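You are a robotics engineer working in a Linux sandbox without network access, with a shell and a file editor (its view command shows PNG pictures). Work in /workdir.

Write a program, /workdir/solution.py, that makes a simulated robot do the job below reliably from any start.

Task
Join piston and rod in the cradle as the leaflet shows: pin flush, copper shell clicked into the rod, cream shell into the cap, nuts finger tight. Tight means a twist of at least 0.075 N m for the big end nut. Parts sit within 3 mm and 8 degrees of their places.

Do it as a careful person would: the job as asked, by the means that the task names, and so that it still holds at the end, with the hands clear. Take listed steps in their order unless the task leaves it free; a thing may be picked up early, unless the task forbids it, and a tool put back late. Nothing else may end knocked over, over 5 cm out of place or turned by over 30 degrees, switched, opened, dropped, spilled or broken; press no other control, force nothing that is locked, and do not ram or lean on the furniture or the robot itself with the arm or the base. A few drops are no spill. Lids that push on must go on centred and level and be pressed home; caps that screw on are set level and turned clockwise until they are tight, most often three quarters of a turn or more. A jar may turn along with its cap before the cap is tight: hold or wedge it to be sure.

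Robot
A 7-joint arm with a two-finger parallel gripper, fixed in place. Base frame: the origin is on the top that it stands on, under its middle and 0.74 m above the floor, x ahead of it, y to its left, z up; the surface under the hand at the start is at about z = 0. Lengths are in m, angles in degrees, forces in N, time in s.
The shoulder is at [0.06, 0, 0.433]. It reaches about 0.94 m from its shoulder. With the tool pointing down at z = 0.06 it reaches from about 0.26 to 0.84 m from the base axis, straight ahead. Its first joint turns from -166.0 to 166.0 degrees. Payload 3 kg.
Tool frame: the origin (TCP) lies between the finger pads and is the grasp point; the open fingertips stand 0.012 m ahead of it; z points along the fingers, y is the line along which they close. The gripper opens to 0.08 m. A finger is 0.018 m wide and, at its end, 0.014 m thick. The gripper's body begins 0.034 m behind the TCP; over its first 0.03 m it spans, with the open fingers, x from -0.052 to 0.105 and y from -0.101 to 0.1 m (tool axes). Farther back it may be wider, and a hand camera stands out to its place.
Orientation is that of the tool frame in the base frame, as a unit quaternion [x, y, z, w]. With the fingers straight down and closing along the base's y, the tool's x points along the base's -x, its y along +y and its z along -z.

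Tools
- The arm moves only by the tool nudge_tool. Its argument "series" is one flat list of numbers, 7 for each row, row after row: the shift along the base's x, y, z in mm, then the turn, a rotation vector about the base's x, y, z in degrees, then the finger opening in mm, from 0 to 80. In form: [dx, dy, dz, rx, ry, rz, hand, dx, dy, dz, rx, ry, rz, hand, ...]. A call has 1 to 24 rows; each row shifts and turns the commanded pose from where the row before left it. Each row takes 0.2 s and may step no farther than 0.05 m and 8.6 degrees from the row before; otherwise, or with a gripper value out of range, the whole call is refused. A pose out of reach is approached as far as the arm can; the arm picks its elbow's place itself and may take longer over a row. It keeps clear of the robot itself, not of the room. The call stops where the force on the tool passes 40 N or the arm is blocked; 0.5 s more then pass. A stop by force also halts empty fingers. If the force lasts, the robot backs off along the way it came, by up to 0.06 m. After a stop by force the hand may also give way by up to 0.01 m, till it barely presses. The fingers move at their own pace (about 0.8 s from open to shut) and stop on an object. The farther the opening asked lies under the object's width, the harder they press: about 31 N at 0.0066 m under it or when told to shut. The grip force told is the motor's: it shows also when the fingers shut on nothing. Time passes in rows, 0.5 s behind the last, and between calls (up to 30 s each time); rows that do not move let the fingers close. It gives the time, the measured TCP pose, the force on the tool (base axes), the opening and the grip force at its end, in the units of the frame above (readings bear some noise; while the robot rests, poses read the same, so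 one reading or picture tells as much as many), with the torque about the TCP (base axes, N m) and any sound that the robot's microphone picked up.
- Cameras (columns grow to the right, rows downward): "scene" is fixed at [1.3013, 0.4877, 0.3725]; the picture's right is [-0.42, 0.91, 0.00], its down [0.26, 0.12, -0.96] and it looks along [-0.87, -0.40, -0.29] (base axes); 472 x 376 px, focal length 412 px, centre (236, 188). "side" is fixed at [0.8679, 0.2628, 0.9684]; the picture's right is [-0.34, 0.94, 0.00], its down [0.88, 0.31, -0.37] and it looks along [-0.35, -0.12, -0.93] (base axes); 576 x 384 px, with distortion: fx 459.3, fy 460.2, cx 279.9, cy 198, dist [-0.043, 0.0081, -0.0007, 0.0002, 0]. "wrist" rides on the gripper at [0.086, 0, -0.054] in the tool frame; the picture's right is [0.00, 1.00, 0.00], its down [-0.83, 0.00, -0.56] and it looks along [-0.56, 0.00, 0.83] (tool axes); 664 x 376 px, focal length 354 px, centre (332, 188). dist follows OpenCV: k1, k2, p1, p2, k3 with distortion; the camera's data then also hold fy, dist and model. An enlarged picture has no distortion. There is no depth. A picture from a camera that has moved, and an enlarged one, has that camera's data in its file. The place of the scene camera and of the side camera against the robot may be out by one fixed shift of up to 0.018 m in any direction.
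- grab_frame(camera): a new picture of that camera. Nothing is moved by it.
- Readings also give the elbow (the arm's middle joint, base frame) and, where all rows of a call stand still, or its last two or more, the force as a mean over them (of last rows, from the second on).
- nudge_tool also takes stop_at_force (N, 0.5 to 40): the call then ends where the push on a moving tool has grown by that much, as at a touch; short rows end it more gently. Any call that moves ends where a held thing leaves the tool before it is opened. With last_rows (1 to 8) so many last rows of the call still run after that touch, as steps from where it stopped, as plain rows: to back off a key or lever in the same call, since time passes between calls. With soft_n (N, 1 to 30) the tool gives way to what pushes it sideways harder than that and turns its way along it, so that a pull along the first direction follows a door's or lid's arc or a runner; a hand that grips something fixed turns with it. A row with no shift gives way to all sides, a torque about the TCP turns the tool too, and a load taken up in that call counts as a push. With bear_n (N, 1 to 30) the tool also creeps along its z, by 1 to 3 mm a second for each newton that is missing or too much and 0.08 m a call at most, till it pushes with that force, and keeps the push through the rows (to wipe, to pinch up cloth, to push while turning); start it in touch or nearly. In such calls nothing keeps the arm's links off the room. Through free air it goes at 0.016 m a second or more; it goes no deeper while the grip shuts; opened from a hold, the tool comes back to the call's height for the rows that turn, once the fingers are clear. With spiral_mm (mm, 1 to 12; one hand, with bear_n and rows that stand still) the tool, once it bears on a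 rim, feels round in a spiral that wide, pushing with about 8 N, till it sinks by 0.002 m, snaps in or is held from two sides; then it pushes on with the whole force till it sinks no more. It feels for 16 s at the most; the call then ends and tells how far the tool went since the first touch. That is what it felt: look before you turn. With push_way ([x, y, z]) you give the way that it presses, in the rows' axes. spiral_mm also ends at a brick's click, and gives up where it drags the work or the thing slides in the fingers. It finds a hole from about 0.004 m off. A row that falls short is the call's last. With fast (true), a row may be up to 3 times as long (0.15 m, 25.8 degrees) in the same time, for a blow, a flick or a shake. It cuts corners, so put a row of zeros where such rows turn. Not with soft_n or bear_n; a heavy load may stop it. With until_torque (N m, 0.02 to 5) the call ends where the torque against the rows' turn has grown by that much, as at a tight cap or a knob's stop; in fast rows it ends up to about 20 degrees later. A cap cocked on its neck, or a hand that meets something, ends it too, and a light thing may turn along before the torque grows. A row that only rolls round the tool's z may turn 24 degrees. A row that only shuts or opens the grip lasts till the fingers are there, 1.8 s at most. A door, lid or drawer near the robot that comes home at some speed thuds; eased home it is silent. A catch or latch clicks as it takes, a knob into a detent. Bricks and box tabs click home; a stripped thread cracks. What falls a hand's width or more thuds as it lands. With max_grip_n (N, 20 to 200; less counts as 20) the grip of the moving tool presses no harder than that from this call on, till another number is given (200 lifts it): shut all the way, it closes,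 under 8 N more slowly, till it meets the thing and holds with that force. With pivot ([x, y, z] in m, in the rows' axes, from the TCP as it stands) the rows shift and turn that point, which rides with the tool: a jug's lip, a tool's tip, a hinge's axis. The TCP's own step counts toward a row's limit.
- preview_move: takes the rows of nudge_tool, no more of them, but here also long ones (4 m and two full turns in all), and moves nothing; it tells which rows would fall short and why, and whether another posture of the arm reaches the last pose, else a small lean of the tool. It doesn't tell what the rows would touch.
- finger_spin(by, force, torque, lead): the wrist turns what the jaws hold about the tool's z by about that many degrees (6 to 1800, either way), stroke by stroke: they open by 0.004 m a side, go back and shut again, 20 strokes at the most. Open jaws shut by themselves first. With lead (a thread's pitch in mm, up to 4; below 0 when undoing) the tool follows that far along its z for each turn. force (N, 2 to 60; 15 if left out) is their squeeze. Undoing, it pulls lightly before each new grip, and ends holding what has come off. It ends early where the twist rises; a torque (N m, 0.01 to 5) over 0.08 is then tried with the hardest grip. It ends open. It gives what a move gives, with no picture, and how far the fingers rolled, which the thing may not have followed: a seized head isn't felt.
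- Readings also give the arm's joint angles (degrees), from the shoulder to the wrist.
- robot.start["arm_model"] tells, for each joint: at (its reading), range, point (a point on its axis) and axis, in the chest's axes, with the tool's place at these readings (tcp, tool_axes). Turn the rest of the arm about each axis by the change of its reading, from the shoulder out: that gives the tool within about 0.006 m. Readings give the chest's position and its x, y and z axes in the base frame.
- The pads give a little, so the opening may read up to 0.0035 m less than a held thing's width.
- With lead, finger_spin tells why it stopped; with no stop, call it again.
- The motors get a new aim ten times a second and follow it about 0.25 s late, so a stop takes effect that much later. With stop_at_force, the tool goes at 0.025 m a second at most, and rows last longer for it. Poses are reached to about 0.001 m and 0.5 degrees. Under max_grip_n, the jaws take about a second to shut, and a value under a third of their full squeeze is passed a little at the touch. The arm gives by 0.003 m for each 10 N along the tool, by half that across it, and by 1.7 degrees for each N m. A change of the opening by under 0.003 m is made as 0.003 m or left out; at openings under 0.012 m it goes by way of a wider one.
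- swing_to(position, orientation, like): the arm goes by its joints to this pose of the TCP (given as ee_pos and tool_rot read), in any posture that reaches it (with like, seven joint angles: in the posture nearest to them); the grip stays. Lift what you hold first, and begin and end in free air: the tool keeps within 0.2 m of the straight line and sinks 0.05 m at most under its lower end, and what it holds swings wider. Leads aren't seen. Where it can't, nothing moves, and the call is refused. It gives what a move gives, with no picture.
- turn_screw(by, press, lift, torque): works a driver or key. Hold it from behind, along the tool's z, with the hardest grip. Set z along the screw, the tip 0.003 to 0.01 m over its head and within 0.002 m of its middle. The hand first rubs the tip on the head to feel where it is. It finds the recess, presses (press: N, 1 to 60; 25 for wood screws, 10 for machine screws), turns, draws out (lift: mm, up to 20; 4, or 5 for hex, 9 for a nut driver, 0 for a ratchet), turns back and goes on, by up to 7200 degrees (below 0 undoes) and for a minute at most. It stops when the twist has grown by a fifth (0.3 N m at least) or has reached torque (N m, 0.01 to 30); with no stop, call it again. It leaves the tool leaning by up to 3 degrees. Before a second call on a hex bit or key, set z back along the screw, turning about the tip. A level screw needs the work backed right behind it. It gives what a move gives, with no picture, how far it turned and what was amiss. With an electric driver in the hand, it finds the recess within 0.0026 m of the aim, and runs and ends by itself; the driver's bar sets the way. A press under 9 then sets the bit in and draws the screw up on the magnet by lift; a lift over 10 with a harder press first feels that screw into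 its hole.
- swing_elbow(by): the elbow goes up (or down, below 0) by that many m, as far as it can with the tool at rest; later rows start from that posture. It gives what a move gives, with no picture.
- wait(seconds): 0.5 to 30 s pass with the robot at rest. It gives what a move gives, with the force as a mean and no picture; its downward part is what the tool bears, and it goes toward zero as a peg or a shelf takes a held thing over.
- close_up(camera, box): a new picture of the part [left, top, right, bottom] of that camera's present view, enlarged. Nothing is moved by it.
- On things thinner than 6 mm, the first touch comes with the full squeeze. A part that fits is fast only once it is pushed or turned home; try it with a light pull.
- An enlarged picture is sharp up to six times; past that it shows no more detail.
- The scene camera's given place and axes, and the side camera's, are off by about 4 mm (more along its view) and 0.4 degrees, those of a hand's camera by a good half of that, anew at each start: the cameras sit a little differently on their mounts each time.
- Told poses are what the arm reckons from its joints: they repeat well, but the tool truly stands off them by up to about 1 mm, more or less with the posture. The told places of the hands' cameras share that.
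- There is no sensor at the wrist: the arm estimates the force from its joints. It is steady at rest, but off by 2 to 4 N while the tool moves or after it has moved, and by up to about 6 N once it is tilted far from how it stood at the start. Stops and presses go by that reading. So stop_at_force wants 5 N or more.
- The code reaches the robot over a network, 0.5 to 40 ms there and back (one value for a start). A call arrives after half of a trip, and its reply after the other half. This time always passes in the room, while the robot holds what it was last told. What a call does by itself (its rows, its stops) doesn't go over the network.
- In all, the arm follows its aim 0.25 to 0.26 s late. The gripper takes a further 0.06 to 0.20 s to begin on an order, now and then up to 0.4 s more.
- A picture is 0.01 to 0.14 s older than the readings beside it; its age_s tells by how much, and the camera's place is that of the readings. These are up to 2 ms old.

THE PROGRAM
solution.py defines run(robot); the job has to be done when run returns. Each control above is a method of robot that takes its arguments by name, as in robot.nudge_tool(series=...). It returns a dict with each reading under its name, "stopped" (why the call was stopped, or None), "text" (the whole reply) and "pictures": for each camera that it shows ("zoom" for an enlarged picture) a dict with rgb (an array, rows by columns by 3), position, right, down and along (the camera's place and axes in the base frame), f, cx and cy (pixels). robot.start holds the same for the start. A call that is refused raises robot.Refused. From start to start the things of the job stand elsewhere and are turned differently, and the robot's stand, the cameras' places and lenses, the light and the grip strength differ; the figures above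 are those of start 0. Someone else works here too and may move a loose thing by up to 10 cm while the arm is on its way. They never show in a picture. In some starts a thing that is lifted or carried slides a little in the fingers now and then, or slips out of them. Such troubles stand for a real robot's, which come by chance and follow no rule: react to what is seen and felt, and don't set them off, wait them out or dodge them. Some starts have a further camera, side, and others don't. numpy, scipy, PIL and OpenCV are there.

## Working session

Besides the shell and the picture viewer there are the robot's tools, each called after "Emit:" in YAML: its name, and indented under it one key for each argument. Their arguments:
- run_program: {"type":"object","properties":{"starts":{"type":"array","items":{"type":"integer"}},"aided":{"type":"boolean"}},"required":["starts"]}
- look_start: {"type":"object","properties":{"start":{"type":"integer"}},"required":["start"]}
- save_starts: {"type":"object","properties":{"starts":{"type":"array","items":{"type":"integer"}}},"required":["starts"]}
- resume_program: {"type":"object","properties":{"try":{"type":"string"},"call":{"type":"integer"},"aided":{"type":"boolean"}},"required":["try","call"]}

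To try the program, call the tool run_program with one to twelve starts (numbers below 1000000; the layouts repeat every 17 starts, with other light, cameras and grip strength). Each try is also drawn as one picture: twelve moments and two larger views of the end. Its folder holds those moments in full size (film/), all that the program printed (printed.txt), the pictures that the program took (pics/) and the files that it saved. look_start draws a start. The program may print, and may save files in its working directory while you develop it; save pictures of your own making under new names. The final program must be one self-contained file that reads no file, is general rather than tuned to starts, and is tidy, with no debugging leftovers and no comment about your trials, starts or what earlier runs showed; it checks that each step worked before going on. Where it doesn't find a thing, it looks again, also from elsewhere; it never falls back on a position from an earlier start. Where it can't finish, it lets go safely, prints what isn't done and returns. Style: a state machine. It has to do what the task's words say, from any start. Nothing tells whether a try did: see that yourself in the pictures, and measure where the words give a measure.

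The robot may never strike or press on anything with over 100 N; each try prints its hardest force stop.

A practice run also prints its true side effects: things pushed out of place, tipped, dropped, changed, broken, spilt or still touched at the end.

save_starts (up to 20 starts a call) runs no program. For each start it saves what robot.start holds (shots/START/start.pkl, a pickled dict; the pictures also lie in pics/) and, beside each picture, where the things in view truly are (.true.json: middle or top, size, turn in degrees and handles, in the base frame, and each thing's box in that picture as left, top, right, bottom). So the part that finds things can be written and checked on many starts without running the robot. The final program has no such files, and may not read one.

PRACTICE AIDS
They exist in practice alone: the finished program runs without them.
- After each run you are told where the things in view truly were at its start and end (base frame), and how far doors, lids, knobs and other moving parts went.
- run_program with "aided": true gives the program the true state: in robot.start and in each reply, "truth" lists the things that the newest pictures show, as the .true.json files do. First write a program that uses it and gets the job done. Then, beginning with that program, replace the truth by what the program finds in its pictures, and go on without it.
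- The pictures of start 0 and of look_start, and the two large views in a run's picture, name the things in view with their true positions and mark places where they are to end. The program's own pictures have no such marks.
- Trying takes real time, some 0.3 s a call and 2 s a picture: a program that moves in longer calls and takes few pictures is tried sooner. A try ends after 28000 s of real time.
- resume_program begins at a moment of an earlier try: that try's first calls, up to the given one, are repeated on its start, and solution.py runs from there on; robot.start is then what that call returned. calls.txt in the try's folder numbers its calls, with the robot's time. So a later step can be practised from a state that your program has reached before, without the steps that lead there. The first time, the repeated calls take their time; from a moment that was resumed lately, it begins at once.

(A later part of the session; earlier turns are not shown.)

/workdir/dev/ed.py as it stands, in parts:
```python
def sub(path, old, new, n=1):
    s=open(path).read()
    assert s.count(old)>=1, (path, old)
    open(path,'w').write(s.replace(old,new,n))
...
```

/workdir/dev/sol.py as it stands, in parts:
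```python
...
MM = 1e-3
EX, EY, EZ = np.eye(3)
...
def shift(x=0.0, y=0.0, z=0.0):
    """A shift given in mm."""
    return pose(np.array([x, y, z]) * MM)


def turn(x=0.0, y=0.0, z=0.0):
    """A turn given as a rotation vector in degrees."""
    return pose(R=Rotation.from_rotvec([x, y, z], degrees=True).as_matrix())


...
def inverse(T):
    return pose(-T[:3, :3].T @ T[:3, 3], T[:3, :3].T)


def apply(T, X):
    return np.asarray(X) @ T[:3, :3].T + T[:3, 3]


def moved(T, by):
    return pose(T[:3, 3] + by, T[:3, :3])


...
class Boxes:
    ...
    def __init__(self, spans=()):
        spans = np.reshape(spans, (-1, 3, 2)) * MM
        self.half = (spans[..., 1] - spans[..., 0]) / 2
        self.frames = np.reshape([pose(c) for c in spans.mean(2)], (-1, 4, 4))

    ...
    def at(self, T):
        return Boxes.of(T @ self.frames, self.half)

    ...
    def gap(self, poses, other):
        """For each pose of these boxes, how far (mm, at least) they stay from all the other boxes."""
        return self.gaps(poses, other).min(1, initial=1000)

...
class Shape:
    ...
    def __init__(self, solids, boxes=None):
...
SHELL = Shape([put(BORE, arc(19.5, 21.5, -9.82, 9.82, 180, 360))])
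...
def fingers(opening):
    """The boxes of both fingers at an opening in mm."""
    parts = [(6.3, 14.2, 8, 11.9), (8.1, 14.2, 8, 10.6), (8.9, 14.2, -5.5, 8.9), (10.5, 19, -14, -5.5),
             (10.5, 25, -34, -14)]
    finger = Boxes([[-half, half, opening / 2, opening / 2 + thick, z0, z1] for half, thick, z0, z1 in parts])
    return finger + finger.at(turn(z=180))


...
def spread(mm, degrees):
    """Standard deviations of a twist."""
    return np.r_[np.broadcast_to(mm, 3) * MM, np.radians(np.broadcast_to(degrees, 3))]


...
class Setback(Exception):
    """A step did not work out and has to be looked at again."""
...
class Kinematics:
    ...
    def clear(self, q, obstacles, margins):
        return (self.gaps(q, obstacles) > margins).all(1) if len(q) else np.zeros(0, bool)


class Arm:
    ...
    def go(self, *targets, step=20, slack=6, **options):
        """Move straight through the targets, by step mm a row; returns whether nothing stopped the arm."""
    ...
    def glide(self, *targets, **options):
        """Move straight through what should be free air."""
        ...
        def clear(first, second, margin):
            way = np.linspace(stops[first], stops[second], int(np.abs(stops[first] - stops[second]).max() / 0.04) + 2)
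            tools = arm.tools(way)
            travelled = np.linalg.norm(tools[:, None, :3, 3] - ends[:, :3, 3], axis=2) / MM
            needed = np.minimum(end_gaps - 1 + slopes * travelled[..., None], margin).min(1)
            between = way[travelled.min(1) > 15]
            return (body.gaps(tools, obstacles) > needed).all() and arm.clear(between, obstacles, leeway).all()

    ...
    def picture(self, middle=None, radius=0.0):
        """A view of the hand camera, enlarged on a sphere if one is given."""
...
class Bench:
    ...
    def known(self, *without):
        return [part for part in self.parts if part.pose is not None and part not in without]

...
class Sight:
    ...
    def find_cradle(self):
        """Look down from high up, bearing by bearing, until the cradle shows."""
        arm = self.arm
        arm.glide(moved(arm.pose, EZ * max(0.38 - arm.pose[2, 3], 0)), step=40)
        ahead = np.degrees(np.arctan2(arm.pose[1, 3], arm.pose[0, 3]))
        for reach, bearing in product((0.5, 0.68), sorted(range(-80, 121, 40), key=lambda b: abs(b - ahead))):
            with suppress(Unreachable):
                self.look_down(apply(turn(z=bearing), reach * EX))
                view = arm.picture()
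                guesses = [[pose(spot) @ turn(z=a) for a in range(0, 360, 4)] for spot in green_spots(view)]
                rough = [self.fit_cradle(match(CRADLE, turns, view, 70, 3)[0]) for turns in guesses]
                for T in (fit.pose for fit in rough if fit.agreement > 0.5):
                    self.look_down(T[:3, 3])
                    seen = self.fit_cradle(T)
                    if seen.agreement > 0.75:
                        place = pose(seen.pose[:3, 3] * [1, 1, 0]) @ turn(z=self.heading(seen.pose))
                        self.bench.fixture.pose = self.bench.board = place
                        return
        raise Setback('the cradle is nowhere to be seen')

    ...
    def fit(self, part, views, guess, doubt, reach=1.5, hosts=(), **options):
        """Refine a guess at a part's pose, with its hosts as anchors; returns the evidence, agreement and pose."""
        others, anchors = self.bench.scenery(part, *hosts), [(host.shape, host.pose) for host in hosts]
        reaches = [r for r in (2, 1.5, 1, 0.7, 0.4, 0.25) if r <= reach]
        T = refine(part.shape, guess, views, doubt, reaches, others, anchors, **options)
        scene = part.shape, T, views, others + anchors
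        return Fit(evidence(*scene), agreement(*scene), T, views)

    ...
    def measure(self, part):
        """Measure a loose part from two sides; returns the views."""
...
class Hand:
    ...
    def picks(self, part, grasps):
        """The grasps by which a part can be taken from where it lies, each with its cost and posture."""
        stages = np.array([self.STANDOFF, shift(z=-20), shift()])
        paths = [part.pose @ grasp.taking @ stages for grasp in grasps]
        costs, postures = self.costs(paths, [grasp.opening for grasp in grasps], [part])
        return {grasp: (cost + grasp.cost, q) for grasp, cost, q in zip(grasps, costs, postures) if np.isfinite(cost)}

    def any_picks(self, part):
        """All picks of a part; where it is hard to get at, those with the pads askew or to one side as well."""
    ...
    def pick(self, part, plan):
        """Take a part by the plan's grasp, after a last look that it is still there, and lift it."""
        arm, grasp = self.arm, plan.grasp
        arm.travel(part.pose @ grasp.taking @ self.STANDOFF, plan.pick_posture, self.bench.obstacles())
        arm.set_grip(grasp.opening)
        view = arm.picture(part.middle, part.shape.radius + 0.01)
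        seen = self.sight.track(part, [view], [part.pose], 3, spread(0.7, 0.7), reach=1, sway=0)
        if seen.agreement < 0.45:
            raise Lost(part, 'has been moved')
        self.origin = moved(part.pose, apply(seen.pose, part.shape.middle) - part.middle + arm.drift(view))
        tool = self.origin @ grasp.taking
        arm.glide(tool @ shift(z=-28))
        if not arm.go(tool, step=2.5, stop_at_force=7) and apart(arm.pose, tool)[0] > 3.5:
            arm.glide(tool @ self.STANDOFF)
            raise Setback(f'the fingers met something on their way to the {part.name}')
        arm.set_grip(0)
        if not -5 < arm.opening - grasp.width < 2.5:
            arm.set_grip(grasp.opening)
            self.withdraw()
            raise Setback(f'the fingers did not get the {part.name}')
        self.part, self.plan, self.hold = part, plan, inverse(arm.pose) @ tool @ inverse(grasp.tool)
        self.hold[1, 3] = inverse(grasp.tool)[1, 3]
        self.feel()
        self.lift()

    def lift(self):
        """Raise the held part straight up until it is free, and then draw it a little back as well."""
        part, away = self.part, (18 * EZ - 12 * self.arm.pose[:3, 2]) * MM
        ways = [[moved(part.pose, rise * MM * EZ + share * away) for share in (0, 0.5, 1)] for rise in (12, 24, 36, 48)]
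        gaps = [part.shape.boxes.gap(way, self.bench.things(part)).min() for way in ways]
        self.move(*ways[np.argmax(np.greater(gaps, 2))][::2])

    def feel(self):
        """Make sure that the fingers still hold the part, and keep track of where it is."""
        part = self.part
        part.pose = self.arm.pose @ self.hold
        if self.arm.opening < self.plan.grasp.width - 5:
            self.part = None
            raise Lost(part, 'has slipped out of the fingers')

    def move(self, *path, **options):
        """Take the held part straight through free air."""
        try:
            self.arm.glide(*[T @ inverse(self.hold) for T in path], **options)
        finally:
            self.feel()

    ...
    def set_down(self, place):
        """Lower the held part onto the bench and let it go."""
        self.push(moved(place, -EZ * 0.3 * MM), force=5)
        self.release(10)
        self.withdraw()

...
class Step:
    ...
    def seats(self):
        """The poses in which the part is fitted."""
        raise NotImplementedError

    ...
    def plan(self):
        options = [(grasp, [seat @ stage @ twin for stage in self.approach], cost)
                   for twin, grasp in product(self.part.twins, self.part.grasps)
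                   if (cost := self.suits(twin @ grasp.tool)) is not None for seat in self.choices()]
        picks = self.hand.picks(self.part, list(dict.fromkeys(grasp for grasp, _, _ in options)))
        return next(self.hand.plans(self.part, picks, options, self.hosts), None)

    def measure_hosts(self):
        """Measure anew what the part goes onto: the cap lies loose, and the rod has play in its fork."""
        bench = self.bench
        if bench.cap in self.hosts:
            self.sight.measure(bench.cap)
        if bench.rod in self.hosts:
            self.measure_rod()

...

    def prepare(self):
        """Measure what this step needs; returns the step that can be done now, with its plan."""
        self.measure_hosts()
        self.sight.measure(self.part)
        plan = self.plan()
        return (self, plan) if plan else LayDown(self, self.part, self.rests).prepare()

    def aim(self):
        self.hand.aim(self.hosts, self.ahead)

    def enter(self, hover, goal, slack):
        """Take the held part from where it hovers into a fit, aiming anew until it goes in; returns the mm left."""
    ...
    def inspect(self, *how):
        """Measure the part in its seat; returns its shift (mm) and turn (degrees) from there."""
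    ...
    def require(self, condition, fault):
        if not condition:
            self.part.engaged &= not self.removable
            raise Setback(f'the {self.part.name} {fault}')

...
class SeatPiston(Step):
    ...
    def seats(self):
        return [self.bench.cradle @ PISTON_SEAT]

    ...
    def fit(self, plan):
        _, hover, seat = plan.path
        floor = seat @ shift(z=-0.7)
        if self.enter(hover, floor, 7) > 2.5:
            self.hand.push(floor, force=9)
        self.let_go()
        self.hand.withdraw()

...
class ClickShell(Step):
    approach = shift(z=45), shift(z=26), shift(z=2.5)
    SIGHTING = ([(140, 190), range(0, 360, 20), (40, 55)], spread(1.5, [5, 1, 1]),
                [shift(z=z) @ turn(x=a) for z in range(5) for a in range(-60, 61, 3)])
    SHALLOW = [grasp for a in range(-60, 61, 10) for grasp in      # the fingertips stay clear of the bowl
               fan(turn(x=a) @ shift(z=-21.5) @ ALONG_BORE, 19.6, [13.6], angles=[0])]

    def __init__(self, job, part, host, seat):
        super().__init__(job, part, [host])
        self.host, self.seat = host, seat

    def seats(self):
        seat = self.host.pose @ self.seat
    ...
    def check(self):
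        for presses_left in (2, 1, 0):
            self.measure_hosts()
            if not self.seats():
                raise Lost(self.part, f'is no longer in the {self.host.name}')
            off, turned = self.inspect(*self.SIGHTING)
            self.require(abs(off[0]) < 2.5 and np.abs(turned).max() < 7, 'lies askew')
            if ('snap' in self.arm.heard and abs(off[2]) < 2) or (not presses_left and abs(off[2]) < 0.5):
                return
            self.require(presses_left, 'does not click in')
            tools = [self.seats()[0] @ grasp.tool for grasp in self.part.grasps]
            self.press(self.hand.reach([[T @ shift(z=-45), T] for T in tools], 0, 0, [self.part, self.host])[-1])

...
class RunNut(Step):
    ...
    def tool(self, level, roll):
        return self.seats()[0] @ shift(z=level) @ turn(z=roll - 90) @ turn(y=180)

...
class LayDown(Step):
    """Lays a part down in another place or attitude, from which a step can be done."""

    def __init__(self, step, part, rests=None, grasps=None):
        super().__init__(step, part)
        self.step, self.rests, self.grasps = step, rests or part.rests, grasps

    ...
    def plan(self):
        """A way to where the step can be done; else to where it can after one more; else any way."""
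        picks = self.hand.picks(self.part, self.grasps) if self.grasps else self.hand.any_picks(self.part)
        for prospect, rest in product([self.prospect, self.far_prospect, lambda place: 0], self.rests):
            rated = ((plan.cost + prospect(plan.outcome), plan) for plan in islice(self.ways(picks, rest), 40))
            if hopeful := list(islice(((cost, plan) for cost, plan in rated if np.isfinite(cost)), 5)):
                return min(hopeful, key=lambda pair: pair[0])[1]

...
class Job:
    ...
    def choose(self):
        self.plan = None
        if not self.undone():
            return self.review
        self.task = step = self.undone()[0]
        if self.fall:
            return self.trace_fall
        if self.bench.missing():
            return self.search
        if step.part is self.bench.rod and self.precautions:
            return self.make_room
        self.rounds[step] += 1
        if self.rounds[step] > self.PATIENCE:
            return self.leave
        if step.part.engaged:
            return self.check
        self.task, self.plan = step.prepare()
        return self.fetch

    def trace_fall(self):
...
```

View /tmp/m.png

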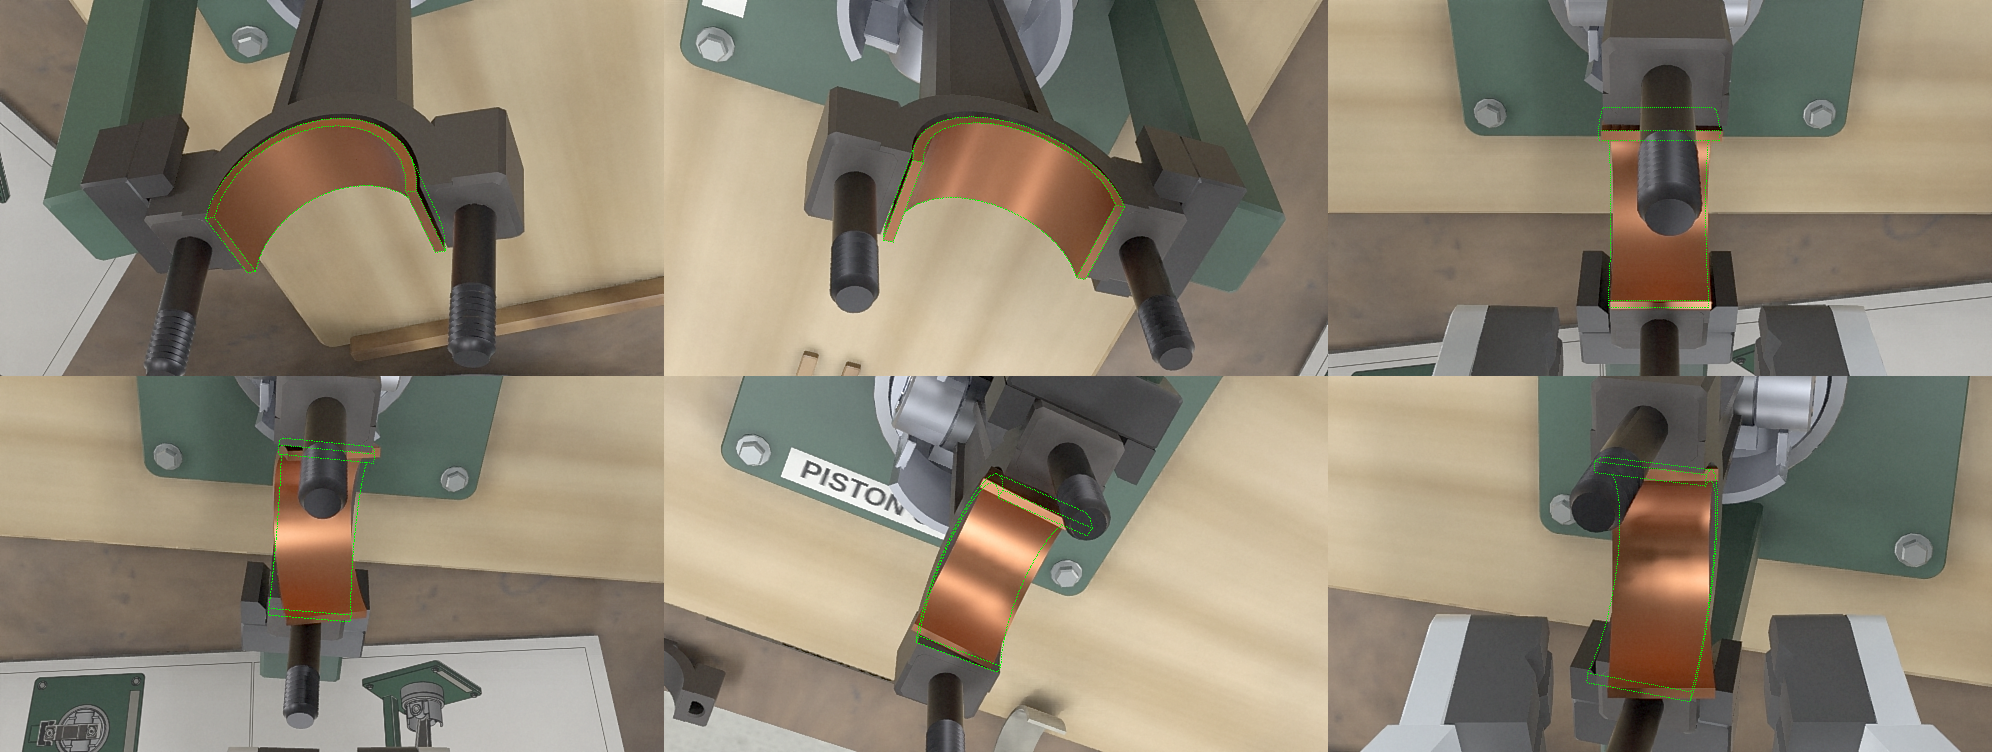

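```bash
cd /workdir; cat dev/harness.py; cat build.sh; grep -n "def evidence" -A22 src/c_vision.py; grep -n "def agreement" -A14 src/c_vision.py; grep -n "def gap" -B1 -A22 src/a_geometry.py
```

```text
# ======================= dev harness
import pickle, time, os, sys, traceback
from PIL import Image
np.set_printoptions(precision=2, suppress=True, linewidth=200)
BASE_CALLS = 0
class Proxy:
    def __init__(self, robot, n):
        self._r, self.n, self.start, self.Refused = robot, n, robot.start, robot.Refused
        self.truth = {}
    def __getattr__(self, name):
        def f(**a):
            self.n += 1
            t = time.time()
            r = getattr(self._r, name)(**a)
            if name not in ('close_up', 'grab_frame'):
                ser = np.reshape(a['series'], (-1, 7)) if 'series' in a else None
                opts = {k: v for k, v in a.items() if k not in ('series', 'position', 'orientation', 'like')}
                std = ('clock', 'ee_pos', 'tool_rot', 'force', 'wrist_torque', 'opening', 'grasp_force', 'joint', 'elbow', 'chest', 'truth', 'mean force', 'stops so far')
                extra = [l for l in r['text'].splitlines() if not l.startswith(std) and l != r['stopped']]
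                if VERBOSE and name != 'swing_to' or extra or r['stopped']:
                    print(f' #{self.n} {name}', '' if ser is None else f'{ser[:, :6].sum(0)} g{ser[-1, 6]:.0f}', opts or '',
                      np.array(r['ee_pos']) * 1000, 'F', r['force'], 'T', r['wrist_torque'], f"o{r['opening']*1000:.1f}/{r['grasp_force']}",
                      np.round(r['joint angles']).astype(int).tolist() if name == 'swing_to' else '', (r['stopped'] or '').replace('the force on the tool changed by as much as was asked; the commanded pose now lies on the row', 'FORCE')[:200], extra or '')
            return r
        return f
VERBOSE = False
def draw(view, things):
    im = np.uint8(np.clip(np.exp(view.tone) - 20, 0, 255))
    for k, (shape, T) in enumerate(things):
        pts, _ = view.visible(shape, T, things[:k] + things[k + 1:], count=500)
        for x, y in view.project(apply(T, pts)):
            im[int(round(y)), int(round(x))] = (255, 0, 255) if k else (0, 255, 0)
    return im
_picture = Arm.picture
def picture(self, *a, **k):
    v = _picture(self, *a, **k); v.n = self.robot.n; return v
Arm.picture = picture
def overlay(self, part, views, T):
    for v in views:
        Image.fromarray(draw(v, [(part.shape, T)] + self.bench.scenery(part))).save(f'ov_{v.n:04d}.jpg', quality=90)
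_track = Sight.track
def track(self, part, views, *a, **k):
    f = _track(self, part, views, *a, **k)
    d = inverse(part.pose) @ f.pose
    print(f'  track {part.name} {[v.n for v in views]} {f.agreement:.2f}/{f.evidence:.0f} moved', (apply(d, part.shape.middle) - part.shape.middle) / MM, Rotation.from_matrix(d[:3, :3]).as_rotvec(degrees=True), 'sway', (views[-1].pose - views[-1].nominal)[:3, 3] / MM)
    overlay(self, part, views, f.pose)
    return f
Sight.track = track
_measure = Sight.measure
def measure(self, part):
    before = part.middle
    try: views = _measure(self, part)
    except Setback as e:
        print('  measure failed', e, self.arm.robot.n, apply(inverse(self.bench.cradle), before) / MM); raise
    o = self.bench.scenery(part)
    print(f'  measure {part.name} {[v.n for v in views]} {agreement(part.shape, part.pose, views, o):.2f}/{evidence(part.shape, part.pose, views, o):.0f}', apply(inverse(self.bench.cradle), part.middle) / MM, 'up', part.pose[2, :3], 'moved', (part.middle - before) / MM)
    overlay(self, part, views, part.pose)
    return views
Sight.measure = measure
_fit_cradle = Sight.fit_cradle
def fit_cradle(self, T):
    f = _fit_cradle(self, T); print('  cradle', self.arm.robot.n, round(f.agreement, 2), f.pose[:3, 3] / MM, round(self.heading(f.pose), 1)); return f
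Sight.fit_cradle = fit_cradle
def save(job):
    a = job.arm
    pickle.dump(dict(start={k: v for k, v in a.robot.start.items() if k != 'truth'}, corr=a.correction, aim=a.aim, grip=a.grip, cradle=job.bench.cradle, board=job.bench.board,
        parts=[(p.pose, p.fitted) for p in job.bench.parts], solids=[p.shape.solids if len(p.shape.solids) != len(q.shape.solids) else None for p, q in zip(job.bench.parts, Bench().parts)]), open(f'state_{a.robot.n}.pkl', 'wb'))
    print('== saved', a.robot.n, 't', a.reply['clock'], 'real', round(time.time() - T0), 'cpu', round(time.process_time()))
T0 = time.time()
def begin(robot, cls, path=None):
    if not path:
        return cls(Proxy(robot, 0))
    st = pickle.load(open('/workdir/runs/' + path, 'rb'))
    p = Proxy(robot, int(path.split('_')[-1][:-4])); now = p.start; p.start = st['start']
    job = cls(p); job.arm.read(now); job.arm.correction, job.arm.aim, job.arm.grip, job.bench.fixture.pose = st['corr'], st['aim'], st['grip'], st['cradle']
    for part, (T, f) in zip(job.bench.parts, st['parts']): part.pose, part.fitted = T, f
    for part, s in zip(job.bench.parts, st['solids']):
        if s: part.shape = Shape(s)
    job.oriented = True; job.bench.board = st.get('board', st['cradle'])
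    for part in job.bench.parts: part.engaged = part.fitted
    return job
def from_truth(job, things):
    b = job.bench; nuts = list(b.nuts)
    names = {'slipper piston': b.piston, 'forged rod': b.rod, 'big end cap': b.cap, 'copper rod shell': b.copper, 'cream cap shell': b.cream, 'bright piston pin': b.pin}
    h = job.sight.heading(b.cradle)
    for t in things:
        p = nuts.pop() if t['name'] == 'big end nut' else names.get(t['name'])
        if not p: continue
        R = turn(z=t['yaw']) @ p.rests[0]
        if p is b.rod: R = turn(z=h + (t['yaw'] - h - 83 + 90) % 180 - 90) @ ON_FACE
        if p is b.pin: R = turn(z=h)
        p.pose = pose(t['centre']) @ R @ pose(-p.shape.middle)
class Dev(Job):
    def choose(self):
        if getattr(self, 'saved', None) != self.arm.robot.n: save(self)
        self.saved = self.arm.robot.n
        return super().choose()
    def fetch(self):
        p = self.plan
        print('plan', type(self.task).__name__, self.task.part.name, f'cost {p.cost:.1f} w{p.grasp.width} skew {p.grasp.skew} tilt {tilt_of(p.tools[0]):.0f} > {tilt_of(p.tools[1]):.0f}', np.degrees(p.pick_posture).round(), np.degrees(p.place_posture).round())
        return super().fetch()
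    def recover(self):
        if self.rounds['setbacks'] >= MAX_SETBACKS: return self.leave
        return super().recover()
MAX_SETBACKS = 16
def run(robot):
    try: begin(robot, Dev).run()
    except Exception: print(traceback.format_exc(), show=True)
def why(job, tools, opening, touched, without=()):
    b = job.bench
    obs = dict(table=TABLE.at(b.cradle), board=BOARD.at(b.cradle), stand=STAND, **{n: B.at(b.cradle) for n, B in dict(rails=RAILS, chocks=CHOCKS, fixture=FIXTURE, bolts=BOLTS, leaflet=LEAFLET).items()}, **{p.name: p.shape.boxes.at(p.pose) for p in b.known(*without)})
    for T in tools:
        out = [(bn, n, round(float(g), 1)) for bn, body in dict(hand=HAND, wrist=WRIST, fingers=fingers(opening)).items() for n, B in obs.items()
               if (g := body.gap(T, B)[0]) < 2.5 and not (bn == 'fingers' and (n in [p.name for p in touched] or n in ('table', 'board') and g > -1.5))]
        print('   ', out, job.arm.kinematics.postures(T, b.obstacles(*without))[1])
import builtins
_log = []
def print(*a, show=False):
    open('log.txt', 'a').write(' '.join(map(str, a)) + '\n')
    if show or str(a[0]).startswith(('Setback', 'Not fitted', 'Piston and', 'In doubt')): builtins.print(*a)
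_redness = redness
def redness(v, T):
    r = _redness(v, T); print('  redness', round(float(r), 2)); return r

def wrap(cls, name, after):
    old = getattr(cls, name)
    def new(self, *a, **k):
        r = old(self, *a, **k); after(self, r, *a, **k); return r
    setattr(cls, name, new)
wrap(Arm, 'press', lambda s, r, target, force: print('press', (s.pose - target)[:3, 3] / MM, s.force, s.heard))
wrap(Hand, 'push', lambda s, r, *p, **k: print('push', s.part.name, round(r, 2), round(apart(s.part.pose, p[-1])[1], 1)))
wrap(Step, 'inspect', lambda s, r, *a: print('inspect', s.part.name, *r))
wrap(RunNut, 'spin', lambda s, r, by: print('spin', round(by), (inverse(s.seats()[0]) @ s.arm.pose)[:3, 3] / MM, round(s.roll(s.arm.pose)), round(np.degrees(s.arm.q[6]))))
wrap(RunNut, 'locate', lambda s, r: print('nut at', (inverse(s.seats()[0]) @ s.part.pose)[:3, 3] / MM, round(s.roll(s.part.pose), 1)))
_fit = Sight.fit
def fit(self, part, views, *a, **k):
    f = _fit(self, part, views, *a, **k)
    if part is self.bench.fixture and self.bench.board is not None and len(views) == 1:
        print('  cradle fit', views[0].n, f'{f.agreement:.2f}/{f.evidence:.0f}', np.array(apart(self.bench.cradle, f.pose))); overlay(self, part, views, f.pose)
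    if part is self.bench.leaflet:
        T = inverse(self.bench.board) @ f.pose
        print('  leaflet fit', views[0].n, f'{f.agreement:.2f}/{f.evidence:.0f}', (apply(T, [0, .0965, 0]) / MM)[:2].round(), round(self.heading(T), 1))
    return f
Sight.fit = fit
wrap(Bench, 'move_cradle', lambda s, r, T: print('cradle moved to', T[:3, 3] / MM, round(np.degrees(np.arctan2(T[1, 0], T[0, 0])), 2)))
_refine = refine
def refine(shape, T, views, doubt, reaches, others=(), anchors=(), *a, **k):
    R = _refine(shape, T, views, doubt, reaches, others, anchors, *a, **k)
    if shape is STUD:
        v = views[0]
        print('  stud', v.n, f'{agreement(STUD, R, views, [*others, *anchors]):.2f}', 'from cap', (inverse(T) @ R)[:3, 3] / MM)
        Image.fromarray(draw(v, [(STUD, R), *others, *anchors])).save(f'ov_{v.n:04d}s.jpg', quality=90)
    return R
_nut_aim = RunNut.aim
def nut_aim(self):
    before = self.seats()[0]; _nut_aim(self)
    print('  stud moved', (inverse(before) @ self.seats()[0])[:3, 3] / MM, 'hold', self.hand.hold[:3, 3] / MM, 'roll', round(self.roll(self.arm.pose @ turn(z=-90))))
RunNut.aim = nut_aim
wrap(Hand, 'shove', lambda s, r, face, proud, force, touched: print('shove', touched[0].name, round(proud, 1), force))
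_push = Hand.push
def push(self, *p, **k):
    r = _push(self, *p, **k)
    if self.part.shape is NUT: print('  landed', (inverse(p[-1]) @ self.part.pose)[:3, 3] / MM, 'world', (self.part.pose - p[-1])[:3, 3] / MM)
    return r
Hand.push = push
#!/bin/bash
cd /workdir
cat src/*.py "$@" > solution.py
cat src/*.py > dev/sol.py
113:def evidence(shape, T, views, others=()):
114-    """How much more of a shape's outline the pictures bear out than chance would."""
115-    return (hits(shape, T, views, others) - CHANCE).sum()
116-
117-
118-def edge_equations(view, T, outline, reach):
119-    """Weighted equations for the twist of a pose that brings an outline onto a picture's edges."""
120-    points, directions = outline
121-    world = apply(T, points)
122-    pixels, normals = view.trace(world, directions @ T[:3, :3].T)
123-    scale = view.scale(world.mean(0))
124-    reach = max(reach * scale, 1.5)
125-    offset, clarity = view.search(pixels, normals, reach)
126-    local = (world - view.eye) @ view.pose[:3, :3]
127-    pull = np.c_[normals, -(normals * local[:, :2]).sum(1) / local[:, 2]] * view.f / local[:, 2:]
128-    pull = pull @ view.pose[:3, :3].T
129-    weight = np.sqrt(clarity) / (1 + (offset / (0.6 * reach)) ** 2) / (1.0 + 0.3 * scale + 0.3 * reach)
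130-    return world, pull * weight[:, None], offset * weight
131-
132-
133-def twist_rows(T, world, pull):
134-    """How a twist of the frame T moves points along their pull."""
135-    pull, arm = pull @ T[:3, :3], (world - T[:3, 3]) @ T[:3, :3]
107:def agreement(shape, T, views, others=()):
108-    """The share of a shape's visible outline that the pictures bear out."""
109-    found = hits(shape, T, views, others)
110-    return found.sum() / max(len(found), 60 * len(views))
111-
112-
113-def evidence(shape, T, views, others=()):
114-    """How much more of a shape's outline the pictures bear out than chance would."""
115-    return (hits(shape, T, views, others) - CHANCE).sum()
116-
117-
118-def edge_equations(view, T, outline, reach):
119-    """Weighted equations for the twist of a pose that brings an outline onto a picture's edges."""
120-    points, directions = outline
121-    world = apply(T, points)
99-
100:    def gap(self, poses, other):
101-        """For each pose of these boxes, how far (mm, at least) they stay from all the other boxes."""
102-        return self.gaps(poses, other).min(1, initial=1000)
103-
104:    def gaps(self, poses, other):
105-        """For each pose of these boxes, how far they stay from each of the other boxes."""
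106-        poses = np.reshape(poses, (-1, 1, 4, 4))
107-        if len(poses) > 200:
108-            return np.vstack([self.gaps(half, other) for half in np.array_split(poses, 2)])
109-        frames = poses @ self.frames
110-        back = other.frames[:, :3, :3].transpose(0, 2, 1)
111-        R = back @ frames[:, :, None, :3, :3]
112-        t = (back @ (frames[:, :, None, :3, 3] - other.frames[:, :3, 3])[..., None])[..., 0]
113-        a, b = np.broadcast_to(self.half[:, None], t.shape), np.broadcast_to(other.half, t.shape)
114-        gaps = (np.abs(t) - b - (np.abs(R) @ a[..., None])[..., 0]).max(-1)
115-        near = gaps < 0.04
116-        R, t, a, b = R[near], t[near], a[near], b[near]
117-        own = R.transpose(0, 2, 1)
118-        axes = np.concatenate([own] + [np.cross(own, e) for e in np.eye(3)], 1)
119-        length = np.linalg.norm(axes, axis=2)
120-        reach = np.abs(axes @ R) @ a[..., None] + np.abs(axes) @ b[..., None]
121-        along = (np.abs(axes @ t[..., None]) - reach)[..., 0] / np.maximum(length, 1e-3)
122-        gaps[near] = np.maximum(gaps[near], np.where(length > 1e-3, along, -1).max(1))
123-        return gaps.min(1, initial=1.0) / MM
124-
125-    def block(self, eye, points):
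126-        """Which of the points a box hides from the eye."""
```

```bash
cd /workdir/dev; cp -r ../src /tmp/src_062; cat > e1.py <<'EOF'
from ed import sub
G,H,J='/workdir/src/g_hand.py','/workdir/src/h_steps.py','/workdir/src/i_job.py'
sub(G,'''        return {grasp: (cost + grasp.cost, q) for grasp, cost, q in zip(grasps, costs, postures) if np.isfinite(cost)}
''','''        return {grasp: (cost + grasp.cost + 6 * bool(self.pinched(part, part.pose @ grasp.tool, grasp.width, 1.5)), q)
                for grasp, cost, q in zip(grasps, costs, postures) if np.isfinite(cost)}

    def pinched(self, part, tool, width, depth):
        """The other parts that reach more than depth mm in between the pads, if these shut on a part."""
        near = [other for other in self.bench.known(part)
                if np.linalg.norm(other.middle - tool[:3, 3]) < other.shape.radius + 0.03]
        return [other for other in near if fingers(width - 6).gap(tool, other.shape.boxes.at(other.pose))[0] < -depth]
''')
sub(G,'''        self.feel()
        self.lift()

''','''        self.feel()
        for neighbour in self.pinched(part, arm.pose, grasp.width, -2):
            self.part_from(neighbour)
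        self.lift()

    def part_from(self, neighbour):
        """Raise the held part a little and look; if a neighbour comes along, lower both again and let go."""
        part, before = self.part, self.part.pose
        self.move(moved(before, EZ * 6 * MM))
        view = self.arm.picture(part.middle, part.shape.radius + 0.02)
        stays, comes = (self.sight.fit(neighbour, [view], T, spread(0.7, 0.7), 1).evidence
                        for T in (neighbour.pose, part.pose @ inverse(before) @ neighbour.pose))
        if comes > stays:
            self.set_down(before)
            raise Setback(f'the fingers caught the {neighbour.name} with the {part.name}')

''')
sub(H,'''    SHALLOW = [grasp''','''    TUMBLED = (SIGHTING[0], spread(2, 5),
               [shift(z=z) @ turn(x=a) @ turn(y=b, z=c)
                for z, a, b, c in product((0, 2, 4), range(-60, 61, 4), range(-24, 25, 6), range(-12, 13, 6))])
    SHALLOW = [grasp''')
sub(H,'''        self.host, self.seat = host, seat
''','''        self.host, self.seat = host, seat
        self.pressed = False        # whether the shell has been pressed in this round
''')
sub(H,'''    def prepare(self):
        self.arm.heard.clear()
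        self.measure_hosts()
        if any(np.linalg.norm(apply(seat, SHELL.middle) - self.part.middle) < 14 * MM for seat in self.seats()):
            self.inspect(*self.SIGHTING)
            return LayDown(self, self.part, grasps=self.SHALLOW).prepare()
        if self.seats():
            self.sight.measure(self.part)
            if plan := self.plan():
                return self, plan
''','''    def in_bowl(self):
        return any(np.linalg.norm(apply(seat, SHELL.middle) - self.part.middle) < 14 * MM for seat in self.seats())

    def skew(self, off, turned):
        """How far the shell lies askew in its bowl, as a share of what it may."""
        return max(abs(off[0]) / 2.5, np.abs(turned).max() / 7)

    def prepare(self):
        """A shell that has dropped squarely into its bowl needs no fetching; any other is lifted out of it."""
        stubborn, self.pressed = self.pressed, False
        self.arm.heard.clear()
        self.measure_hosts()
        if self.seats() and not self.in_bowl():
            self.sight.measure(self.part)
        if self.in_bowl():
            if self.skew(*self.inspect(*self.TUMBLED)) < 0.7 and not stubborn:
                self.part.engaged = True
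                return self, None
            return LayDown(self, self.part, grasps=self.SHALLOW).prepare()
        if self.seats() and (plan := self.plan()):
            return self, plan
''')
sub(H,'''        arm = self.arm
        arm.glide(tool @ shift(z=-14))
''','''        arm, self.pressed = self.arm, True
        arm.glide(tool @ shift(z=-14))
''')
sub(H,'''self.require(abs(off[0]) < 2.5 and np.abs(turned).max() < 7, 'lies askew')''','''self.require(self.skew(off, turned) < 1, 'lies askew')''')
sub(H,'''def __init__(self, step, part, rests=None, grasps=None):''','''def __init__(self, step, part, rests=None, grasps=()):''')
sub(H,'''self.hand.picks(self.part, self.grasps) if self.grasps else self.hand.any_picks(self.part)''','''self.hand.picks(self.part, self.grasps) or self.hand.any_picks(self.part)''')
sub(J,'''        self.task, self.plan = step.prepare()
        return self.fetch
''','''        self.task, self.plan = step.prepare()
        return self.fetch if self.plan else self.check
''')
EOF
python3 e1.py; cat ../src/*.py > sol.py; awk 'length>120' sol.py
cd ../runs; for f in $(ls -d 0[3-6]*/log.txt); do grep -B6 "plan LayDown c[or].* shell" $f | grep -A6 "track c.* shell" | grep -B1 -A3 "^inspect c" | grep -v "^--" | sed "s|^|${f%/*} |" | cut -c1-170; done 2>/dev/null | head -70; grep -l "does not click\|lies askew" */printed.txt | tr '\n' ' '
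```

```text
050_start1   track copper shell [514, 516] 0.93/502 moved [-2.37  0.2   1.15] [-0.04 -0.12 -1.15] sway [-0.09  0.04  0.04]
050_start1 inspect copper shell [-2.39  0.2   1.15] [-0.04 -0.12 -1.15]
050_start1 plan LayDown copper shell cost 6.2 w19.6 skew (0, 0, 0) tilt 7 > -0 [ 50.   9.   3. 146. -17.  27. -65.] [ 33.  50.   4. 103.  -7.  28. -48.]
050_start1   measure cap [607, 610] 0.84/300 [175.39  12.27  27.01] up [-0. -0. -1.] moved [0.24 0.04 0.01]
050_start1   track cream shell [690, 693] 0.94/528 moved [-0.04 -0.05  1.2 ] [-0.1  -0.07 -0.28] sway [-0.33 -0.12  0.06]
050_start1 inspect cream shell [-0.05 -0.03  1.2 ] [-0.1  -0.07 -0.28]
050_start1 plan LayDown cream shell cost 4.5 w19.6 skew (0, 0, 0) tilt 20 > 20 [ 54.  50.   1.  98. -30.  42. -49.] [ 41.  54.  -0.  91. -19.  50. -35.]
050_start12   track cream shell [830, 832] 0.91/488 moved [-0.11 -0.14  1.27] [ 0.01 -0.11  2.48] sway [-0.01  0.18 -0.04]
050_start12 inspect cream shell [-0.13 -0.14  1.27] [ 0.01 -0.11  2.48]
050_start12 plan LayDown cream shell cost 4.5 w19.6 skew (0, 0, 0) tilt 20 > 20 [  7.  37.   4. 128. -26.  34. -13.] [ 43.  54.  -0.  91. -19.  51. -34.]
050_start13   track copper shell [917, 919] 0.97/523 moved [-0.03  0.29  0.93] [-0.04 -0.06  0.2 ] sway [-0.26 -0.09  0.03]
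050_start13 inspect copper shell [-0.04  0.3   0.93] [-0.04 -0.06  0.2 ]
050_start13 plan LayDown copper shell cost 4.8 w19.6 skew (0, 0, 0) tilt 8 > -0 [  53.   16.    5.  137.  -19.   25. -106.] [  2.  39.  23. 136. -64.  16. -96.]
050_start13   measure cap [1053, 1056] 0.83/295 [ 130.56 -163.     26.84] up [-0. -0. -1.] moved [-0.2  -0.22  0.17]
050_start13   track cream shell [1242, 1244] 0.93/519 moved [-0.07 -0.21  1.21] [-0.28  0.05 -1.17] sway [-0.06 -0.12 -0.19]
050_start13 inspect cream shell [-0.07 -0.16  1.21] [-0.28  0.05 -1.17]
050_start13 plan LayDown cream shell cost 3.7 w19.6 skew (0, 0, 0) tilt -20 > -20 [ 52.  58.  -2.  87.  40.  29. -87.] [  25.   35.    8.  132.   11.   30. -158.]
050_start16   track copper shell [495, 497] 0.97/542 moved [0.21 0.37 0.88] [ 0.61 -0.01  0.11] sway [-0.28  0.49 -0.06]
050_start16 inspect copper shell [0.21 0.25 0.88] [ 0.61 -0.01  0.11]
050_start16 plan LayDown copper shell cost 5.2 w19.6 skew (0, 0, 0) tilt 7 > -0 [ 42.   2.   5. 156. -18.  23. -70.] [ 43.  44.   6. 115. -11.  21. -33.]
050_start16 == saved 619 t 853.9 real 1051 cpu 210
050_start16   track cream shell [626, 629] 0.96/540 moved [-0.01 -0.22  1.08] [-0.19  0.04  1.52] sway [ 0.26 -0.17 -0.05]
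050_start16 inspect cream shell [-0.   -0.18  1.08] [-0.19  0.04  1.52]
050_start16 plan LayDown cream shell cost 3.5 w19.6 skew (0, 0, 0) tilt 20 > 20 [ 32.  39.  -7. 122.  49.  33.  35.] [ 43.  49.   0. 100.   5.  51.   9.]
050_start4   track copper shell [453, 455] 0.96/548 moved [-0.05  0.29  0.95] [-0.14 -0.29  0.72] sway [-0.18  0.55  0.22]
050_start4 inspect copper shell [-0.11  0.32  0.95] [-0.14 -0.29  0.72]
050_start4 plan LayDown copper shell cost 5.8 w19.6 skew (0, 0, 0) tilt 7 > -0 [ 37.   8.   4. 147. -18.  25. -77.] [ 33.  51.  -2.  99.   4.  30. -92.]
050_start4   measure copper shell [474, 477] 0.95/395 [ -0.42  11.55 165.41] up [ 0.   -0.12  0.99] moved [  0.53  -0.28 -21.5 ]
050_start4   track copper shell [484, 487] 0.91/355 moved [ 0.25 -0.13  0.08] [ 0.18 -0.41  0.01] sway [-0.14  0.13 -0.26]
050_start4 inspect copper shell [ 0.18 -0.16  0.08] [ 0.18 -0.41  0.01]
050_start4 plan LayDown copper shell cost 5.7 w19.6 skew (0, 0, 0) tilt 7 > -0 [ 36.   9.   4. 147. -18.  25. -77.] [ 33.  51.  -2.  99.   4.  30. -92.]
050_start4 == saved 663 t 956.5 real 1153 cpu 222
050_start4   track cream shell [670, 673] 0.96/544 moved [ 2.73 -2.18  2.05] [-11.46   1.68   0.72] sway [-0.19  0.    0.11]
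050_start4 inspect cream shell [ 3.03 -0.04  1.83] [-11.46   1.68   0.72]
050_start4 plan LayDown cream shell cost 6.4 w19.6 skew (0, 0, 0) tilt 31 > 20 [ 38.  63.  -1.  72. -24.  68. -39.] [ 32.  30. -15. 150.  33.  25. -16.]
050_start4   measure cap [750, 753] 0.83/288 [ 180.15 -108.73   27.56] up [-0. -0. -1.] moved [-0.65  0.03  0.24]
050_start6   track copper shell [691, 693] 0.96/548 moved [-0.03  0.37  0.97] [-0.02 -0.13  0.31] sway [-0.02  0.07 -0.07]
050_start6 inspect copper shell [-0.06  0.37  0.97] [-0.02 -0.13  0.31]
050_start6 plan LayDown copper shell cost 6.1 w19.6 skew (0, 0, 0) tilt 7 > -0 [ 36.   9.   4. 147. -18.  25. -77.] [ 25.  49.   5. 104.  -7.  27. -55.]
050_start6   measure cap [785, 790] 0.85/267 [-149.27   32.37   26.97] up [-0.  0. -1.] moved [ 0.04 -0.04 -0.05]
050_start6   track cream shell [951, 953] 0.94/503 moved [ 0.04 -0.15  1.25] [-0.27 -0.12 -0.26] sway [-0.18 -0.18 -0.15]
050_start6 inspect cream shell [ 0.02 -0.1   1.25] [-0.27 -0.12 -0.26]
050_start6 plan LayDown cream shell cost 4.3 w19.6 skew (0, 0, 0) tilt 20 > 20 [ 68.  28. -20. 152.  35.  25. -21.] [ 32.  30. -15. 150.  33.  25. -16.]
050_start8   track copper shell [543, 545] 0.96/563 moved [-0.1   1.76  2.44] [7.44 0.09 0.04] sway [-0.1   0.21 -0.04]
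050_start8 inspect copper shell [-0.09  0.37  2.35] [7.44 0.09 0.04]
050_start8 plan LayDown copper shell cost 6.5 w19.6 skew (0, 0, 0) tilt 10 > 10 [ 37.   8.   4. 147. -23.  27. -72.] [ 42.  31. -20. 150.  73.  19. -18.]
050_start8 == saved 713 t 1015.1 real 1275 cpu 263
050_start8   track cream shell [720, 722] 0.95/503 moved [-0.04  0.15  1.25] [-0.22  0.1  -1.03] sway [-0.    0.31 -0.1 ]
050_start8 inspect cream shell [-0.02  0.19  1.25] [-0.22  0.1  -1.03]
050_start8 plan LayDown cream shell cost 4.6 w19.6 skew (0, 0, 0) tilt 30 > 30 [ 12.  30.  -6. 144.  36.  37.   3.] [ 15.  36.  -0. 129.  33.  41.  15.]
050_start8 == saved 795 t 1121.4 real 1403 cpu 288
050_start8   track cream shell [804, 808] 0.92/475 moved [ 0.01 -0.12  1.28] [ 0.07 -0.03  0.94] sway [-0.38 -0.54 -0.08]
050_start8 inspect cream shell [ 0.   -0.13  1.28] [ 0.07 -0.03  0.94]
050_start8 plan LayDown cream shell cost 4.0 w19.6 skew (0, 0, 0) tilt 30 > 30 [ 14.  37.  -1. 126.  29.  44.  15.] [  9.  30.   3. 145. -18.  35.  -1.]
050_start9   track copper shell [771, 774] 0.92/474 moved [0.05 0.31 0.93] [-0.05 -0.01  0.02] sway [-0.14  0.09  0.1 ]
050_start9 inspect copper shell [0.05 0.32 0.93] [-0.05 -0.01  0.02]
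050_start9 plan LayDown copper shell cost 5.7 w19.6 skew (0, 0, 0) tilt 7 > -0 [ 26.   3.   6. 155. -20.  21. -83.] [ 30.  47.  -3. 109.   6.  24. -97.]
050_start9   track rod [880, 882] 0.67/185 moved [ 0.26 -0.1  -0.09] [-0.04 -0.11  0.49] sway [-0.    0.13 -0.09]
052_start1021   track cream shell [941, 943] 0.91/483 moved [-3.09 -0.06 -0.15] [-0.06 -0.01  0.14] sway [ 0.06 -0.44 -0.16]
052_start1021 inspect cream shell [-3.09 -0.04 -0.15] [-0.06 -0.01  0.14]
052_start1021 plan LayDown cream shell cost 7.4 w19.6 skew (0, 0, 0) tilt 20 > 20 [ 54.  51.   1.  97. -30.  42. -49.] [ 82.  29. -12. 149.  47.  26.  -6.]
052_start1021 == saved 1057 t 1397.4 real 1651 cpu 314
052_start1021   track cream shell [1070, 1076] 0.83/408 moved [-0.02 -0.06 -0.1 ] [ 0.1   0.04 -0.16] sway [0.38 0.13 0.09]
052_start1021 inspect cream shell [-0.01 -0.08 -0.1 ] [ 0.1   0.04 -0.16]
052_start1021 plan LayDown cream shell cost 4.5 w19.6 skew (0, 0, 0) tilt 20 > 20 [ 81.  29. -13. 148.  44.  27.  -4.] [53. 57. -0. 84. -3. 59. -5.]
029_start314/printed.txt 049_start4/printed.txt 
```

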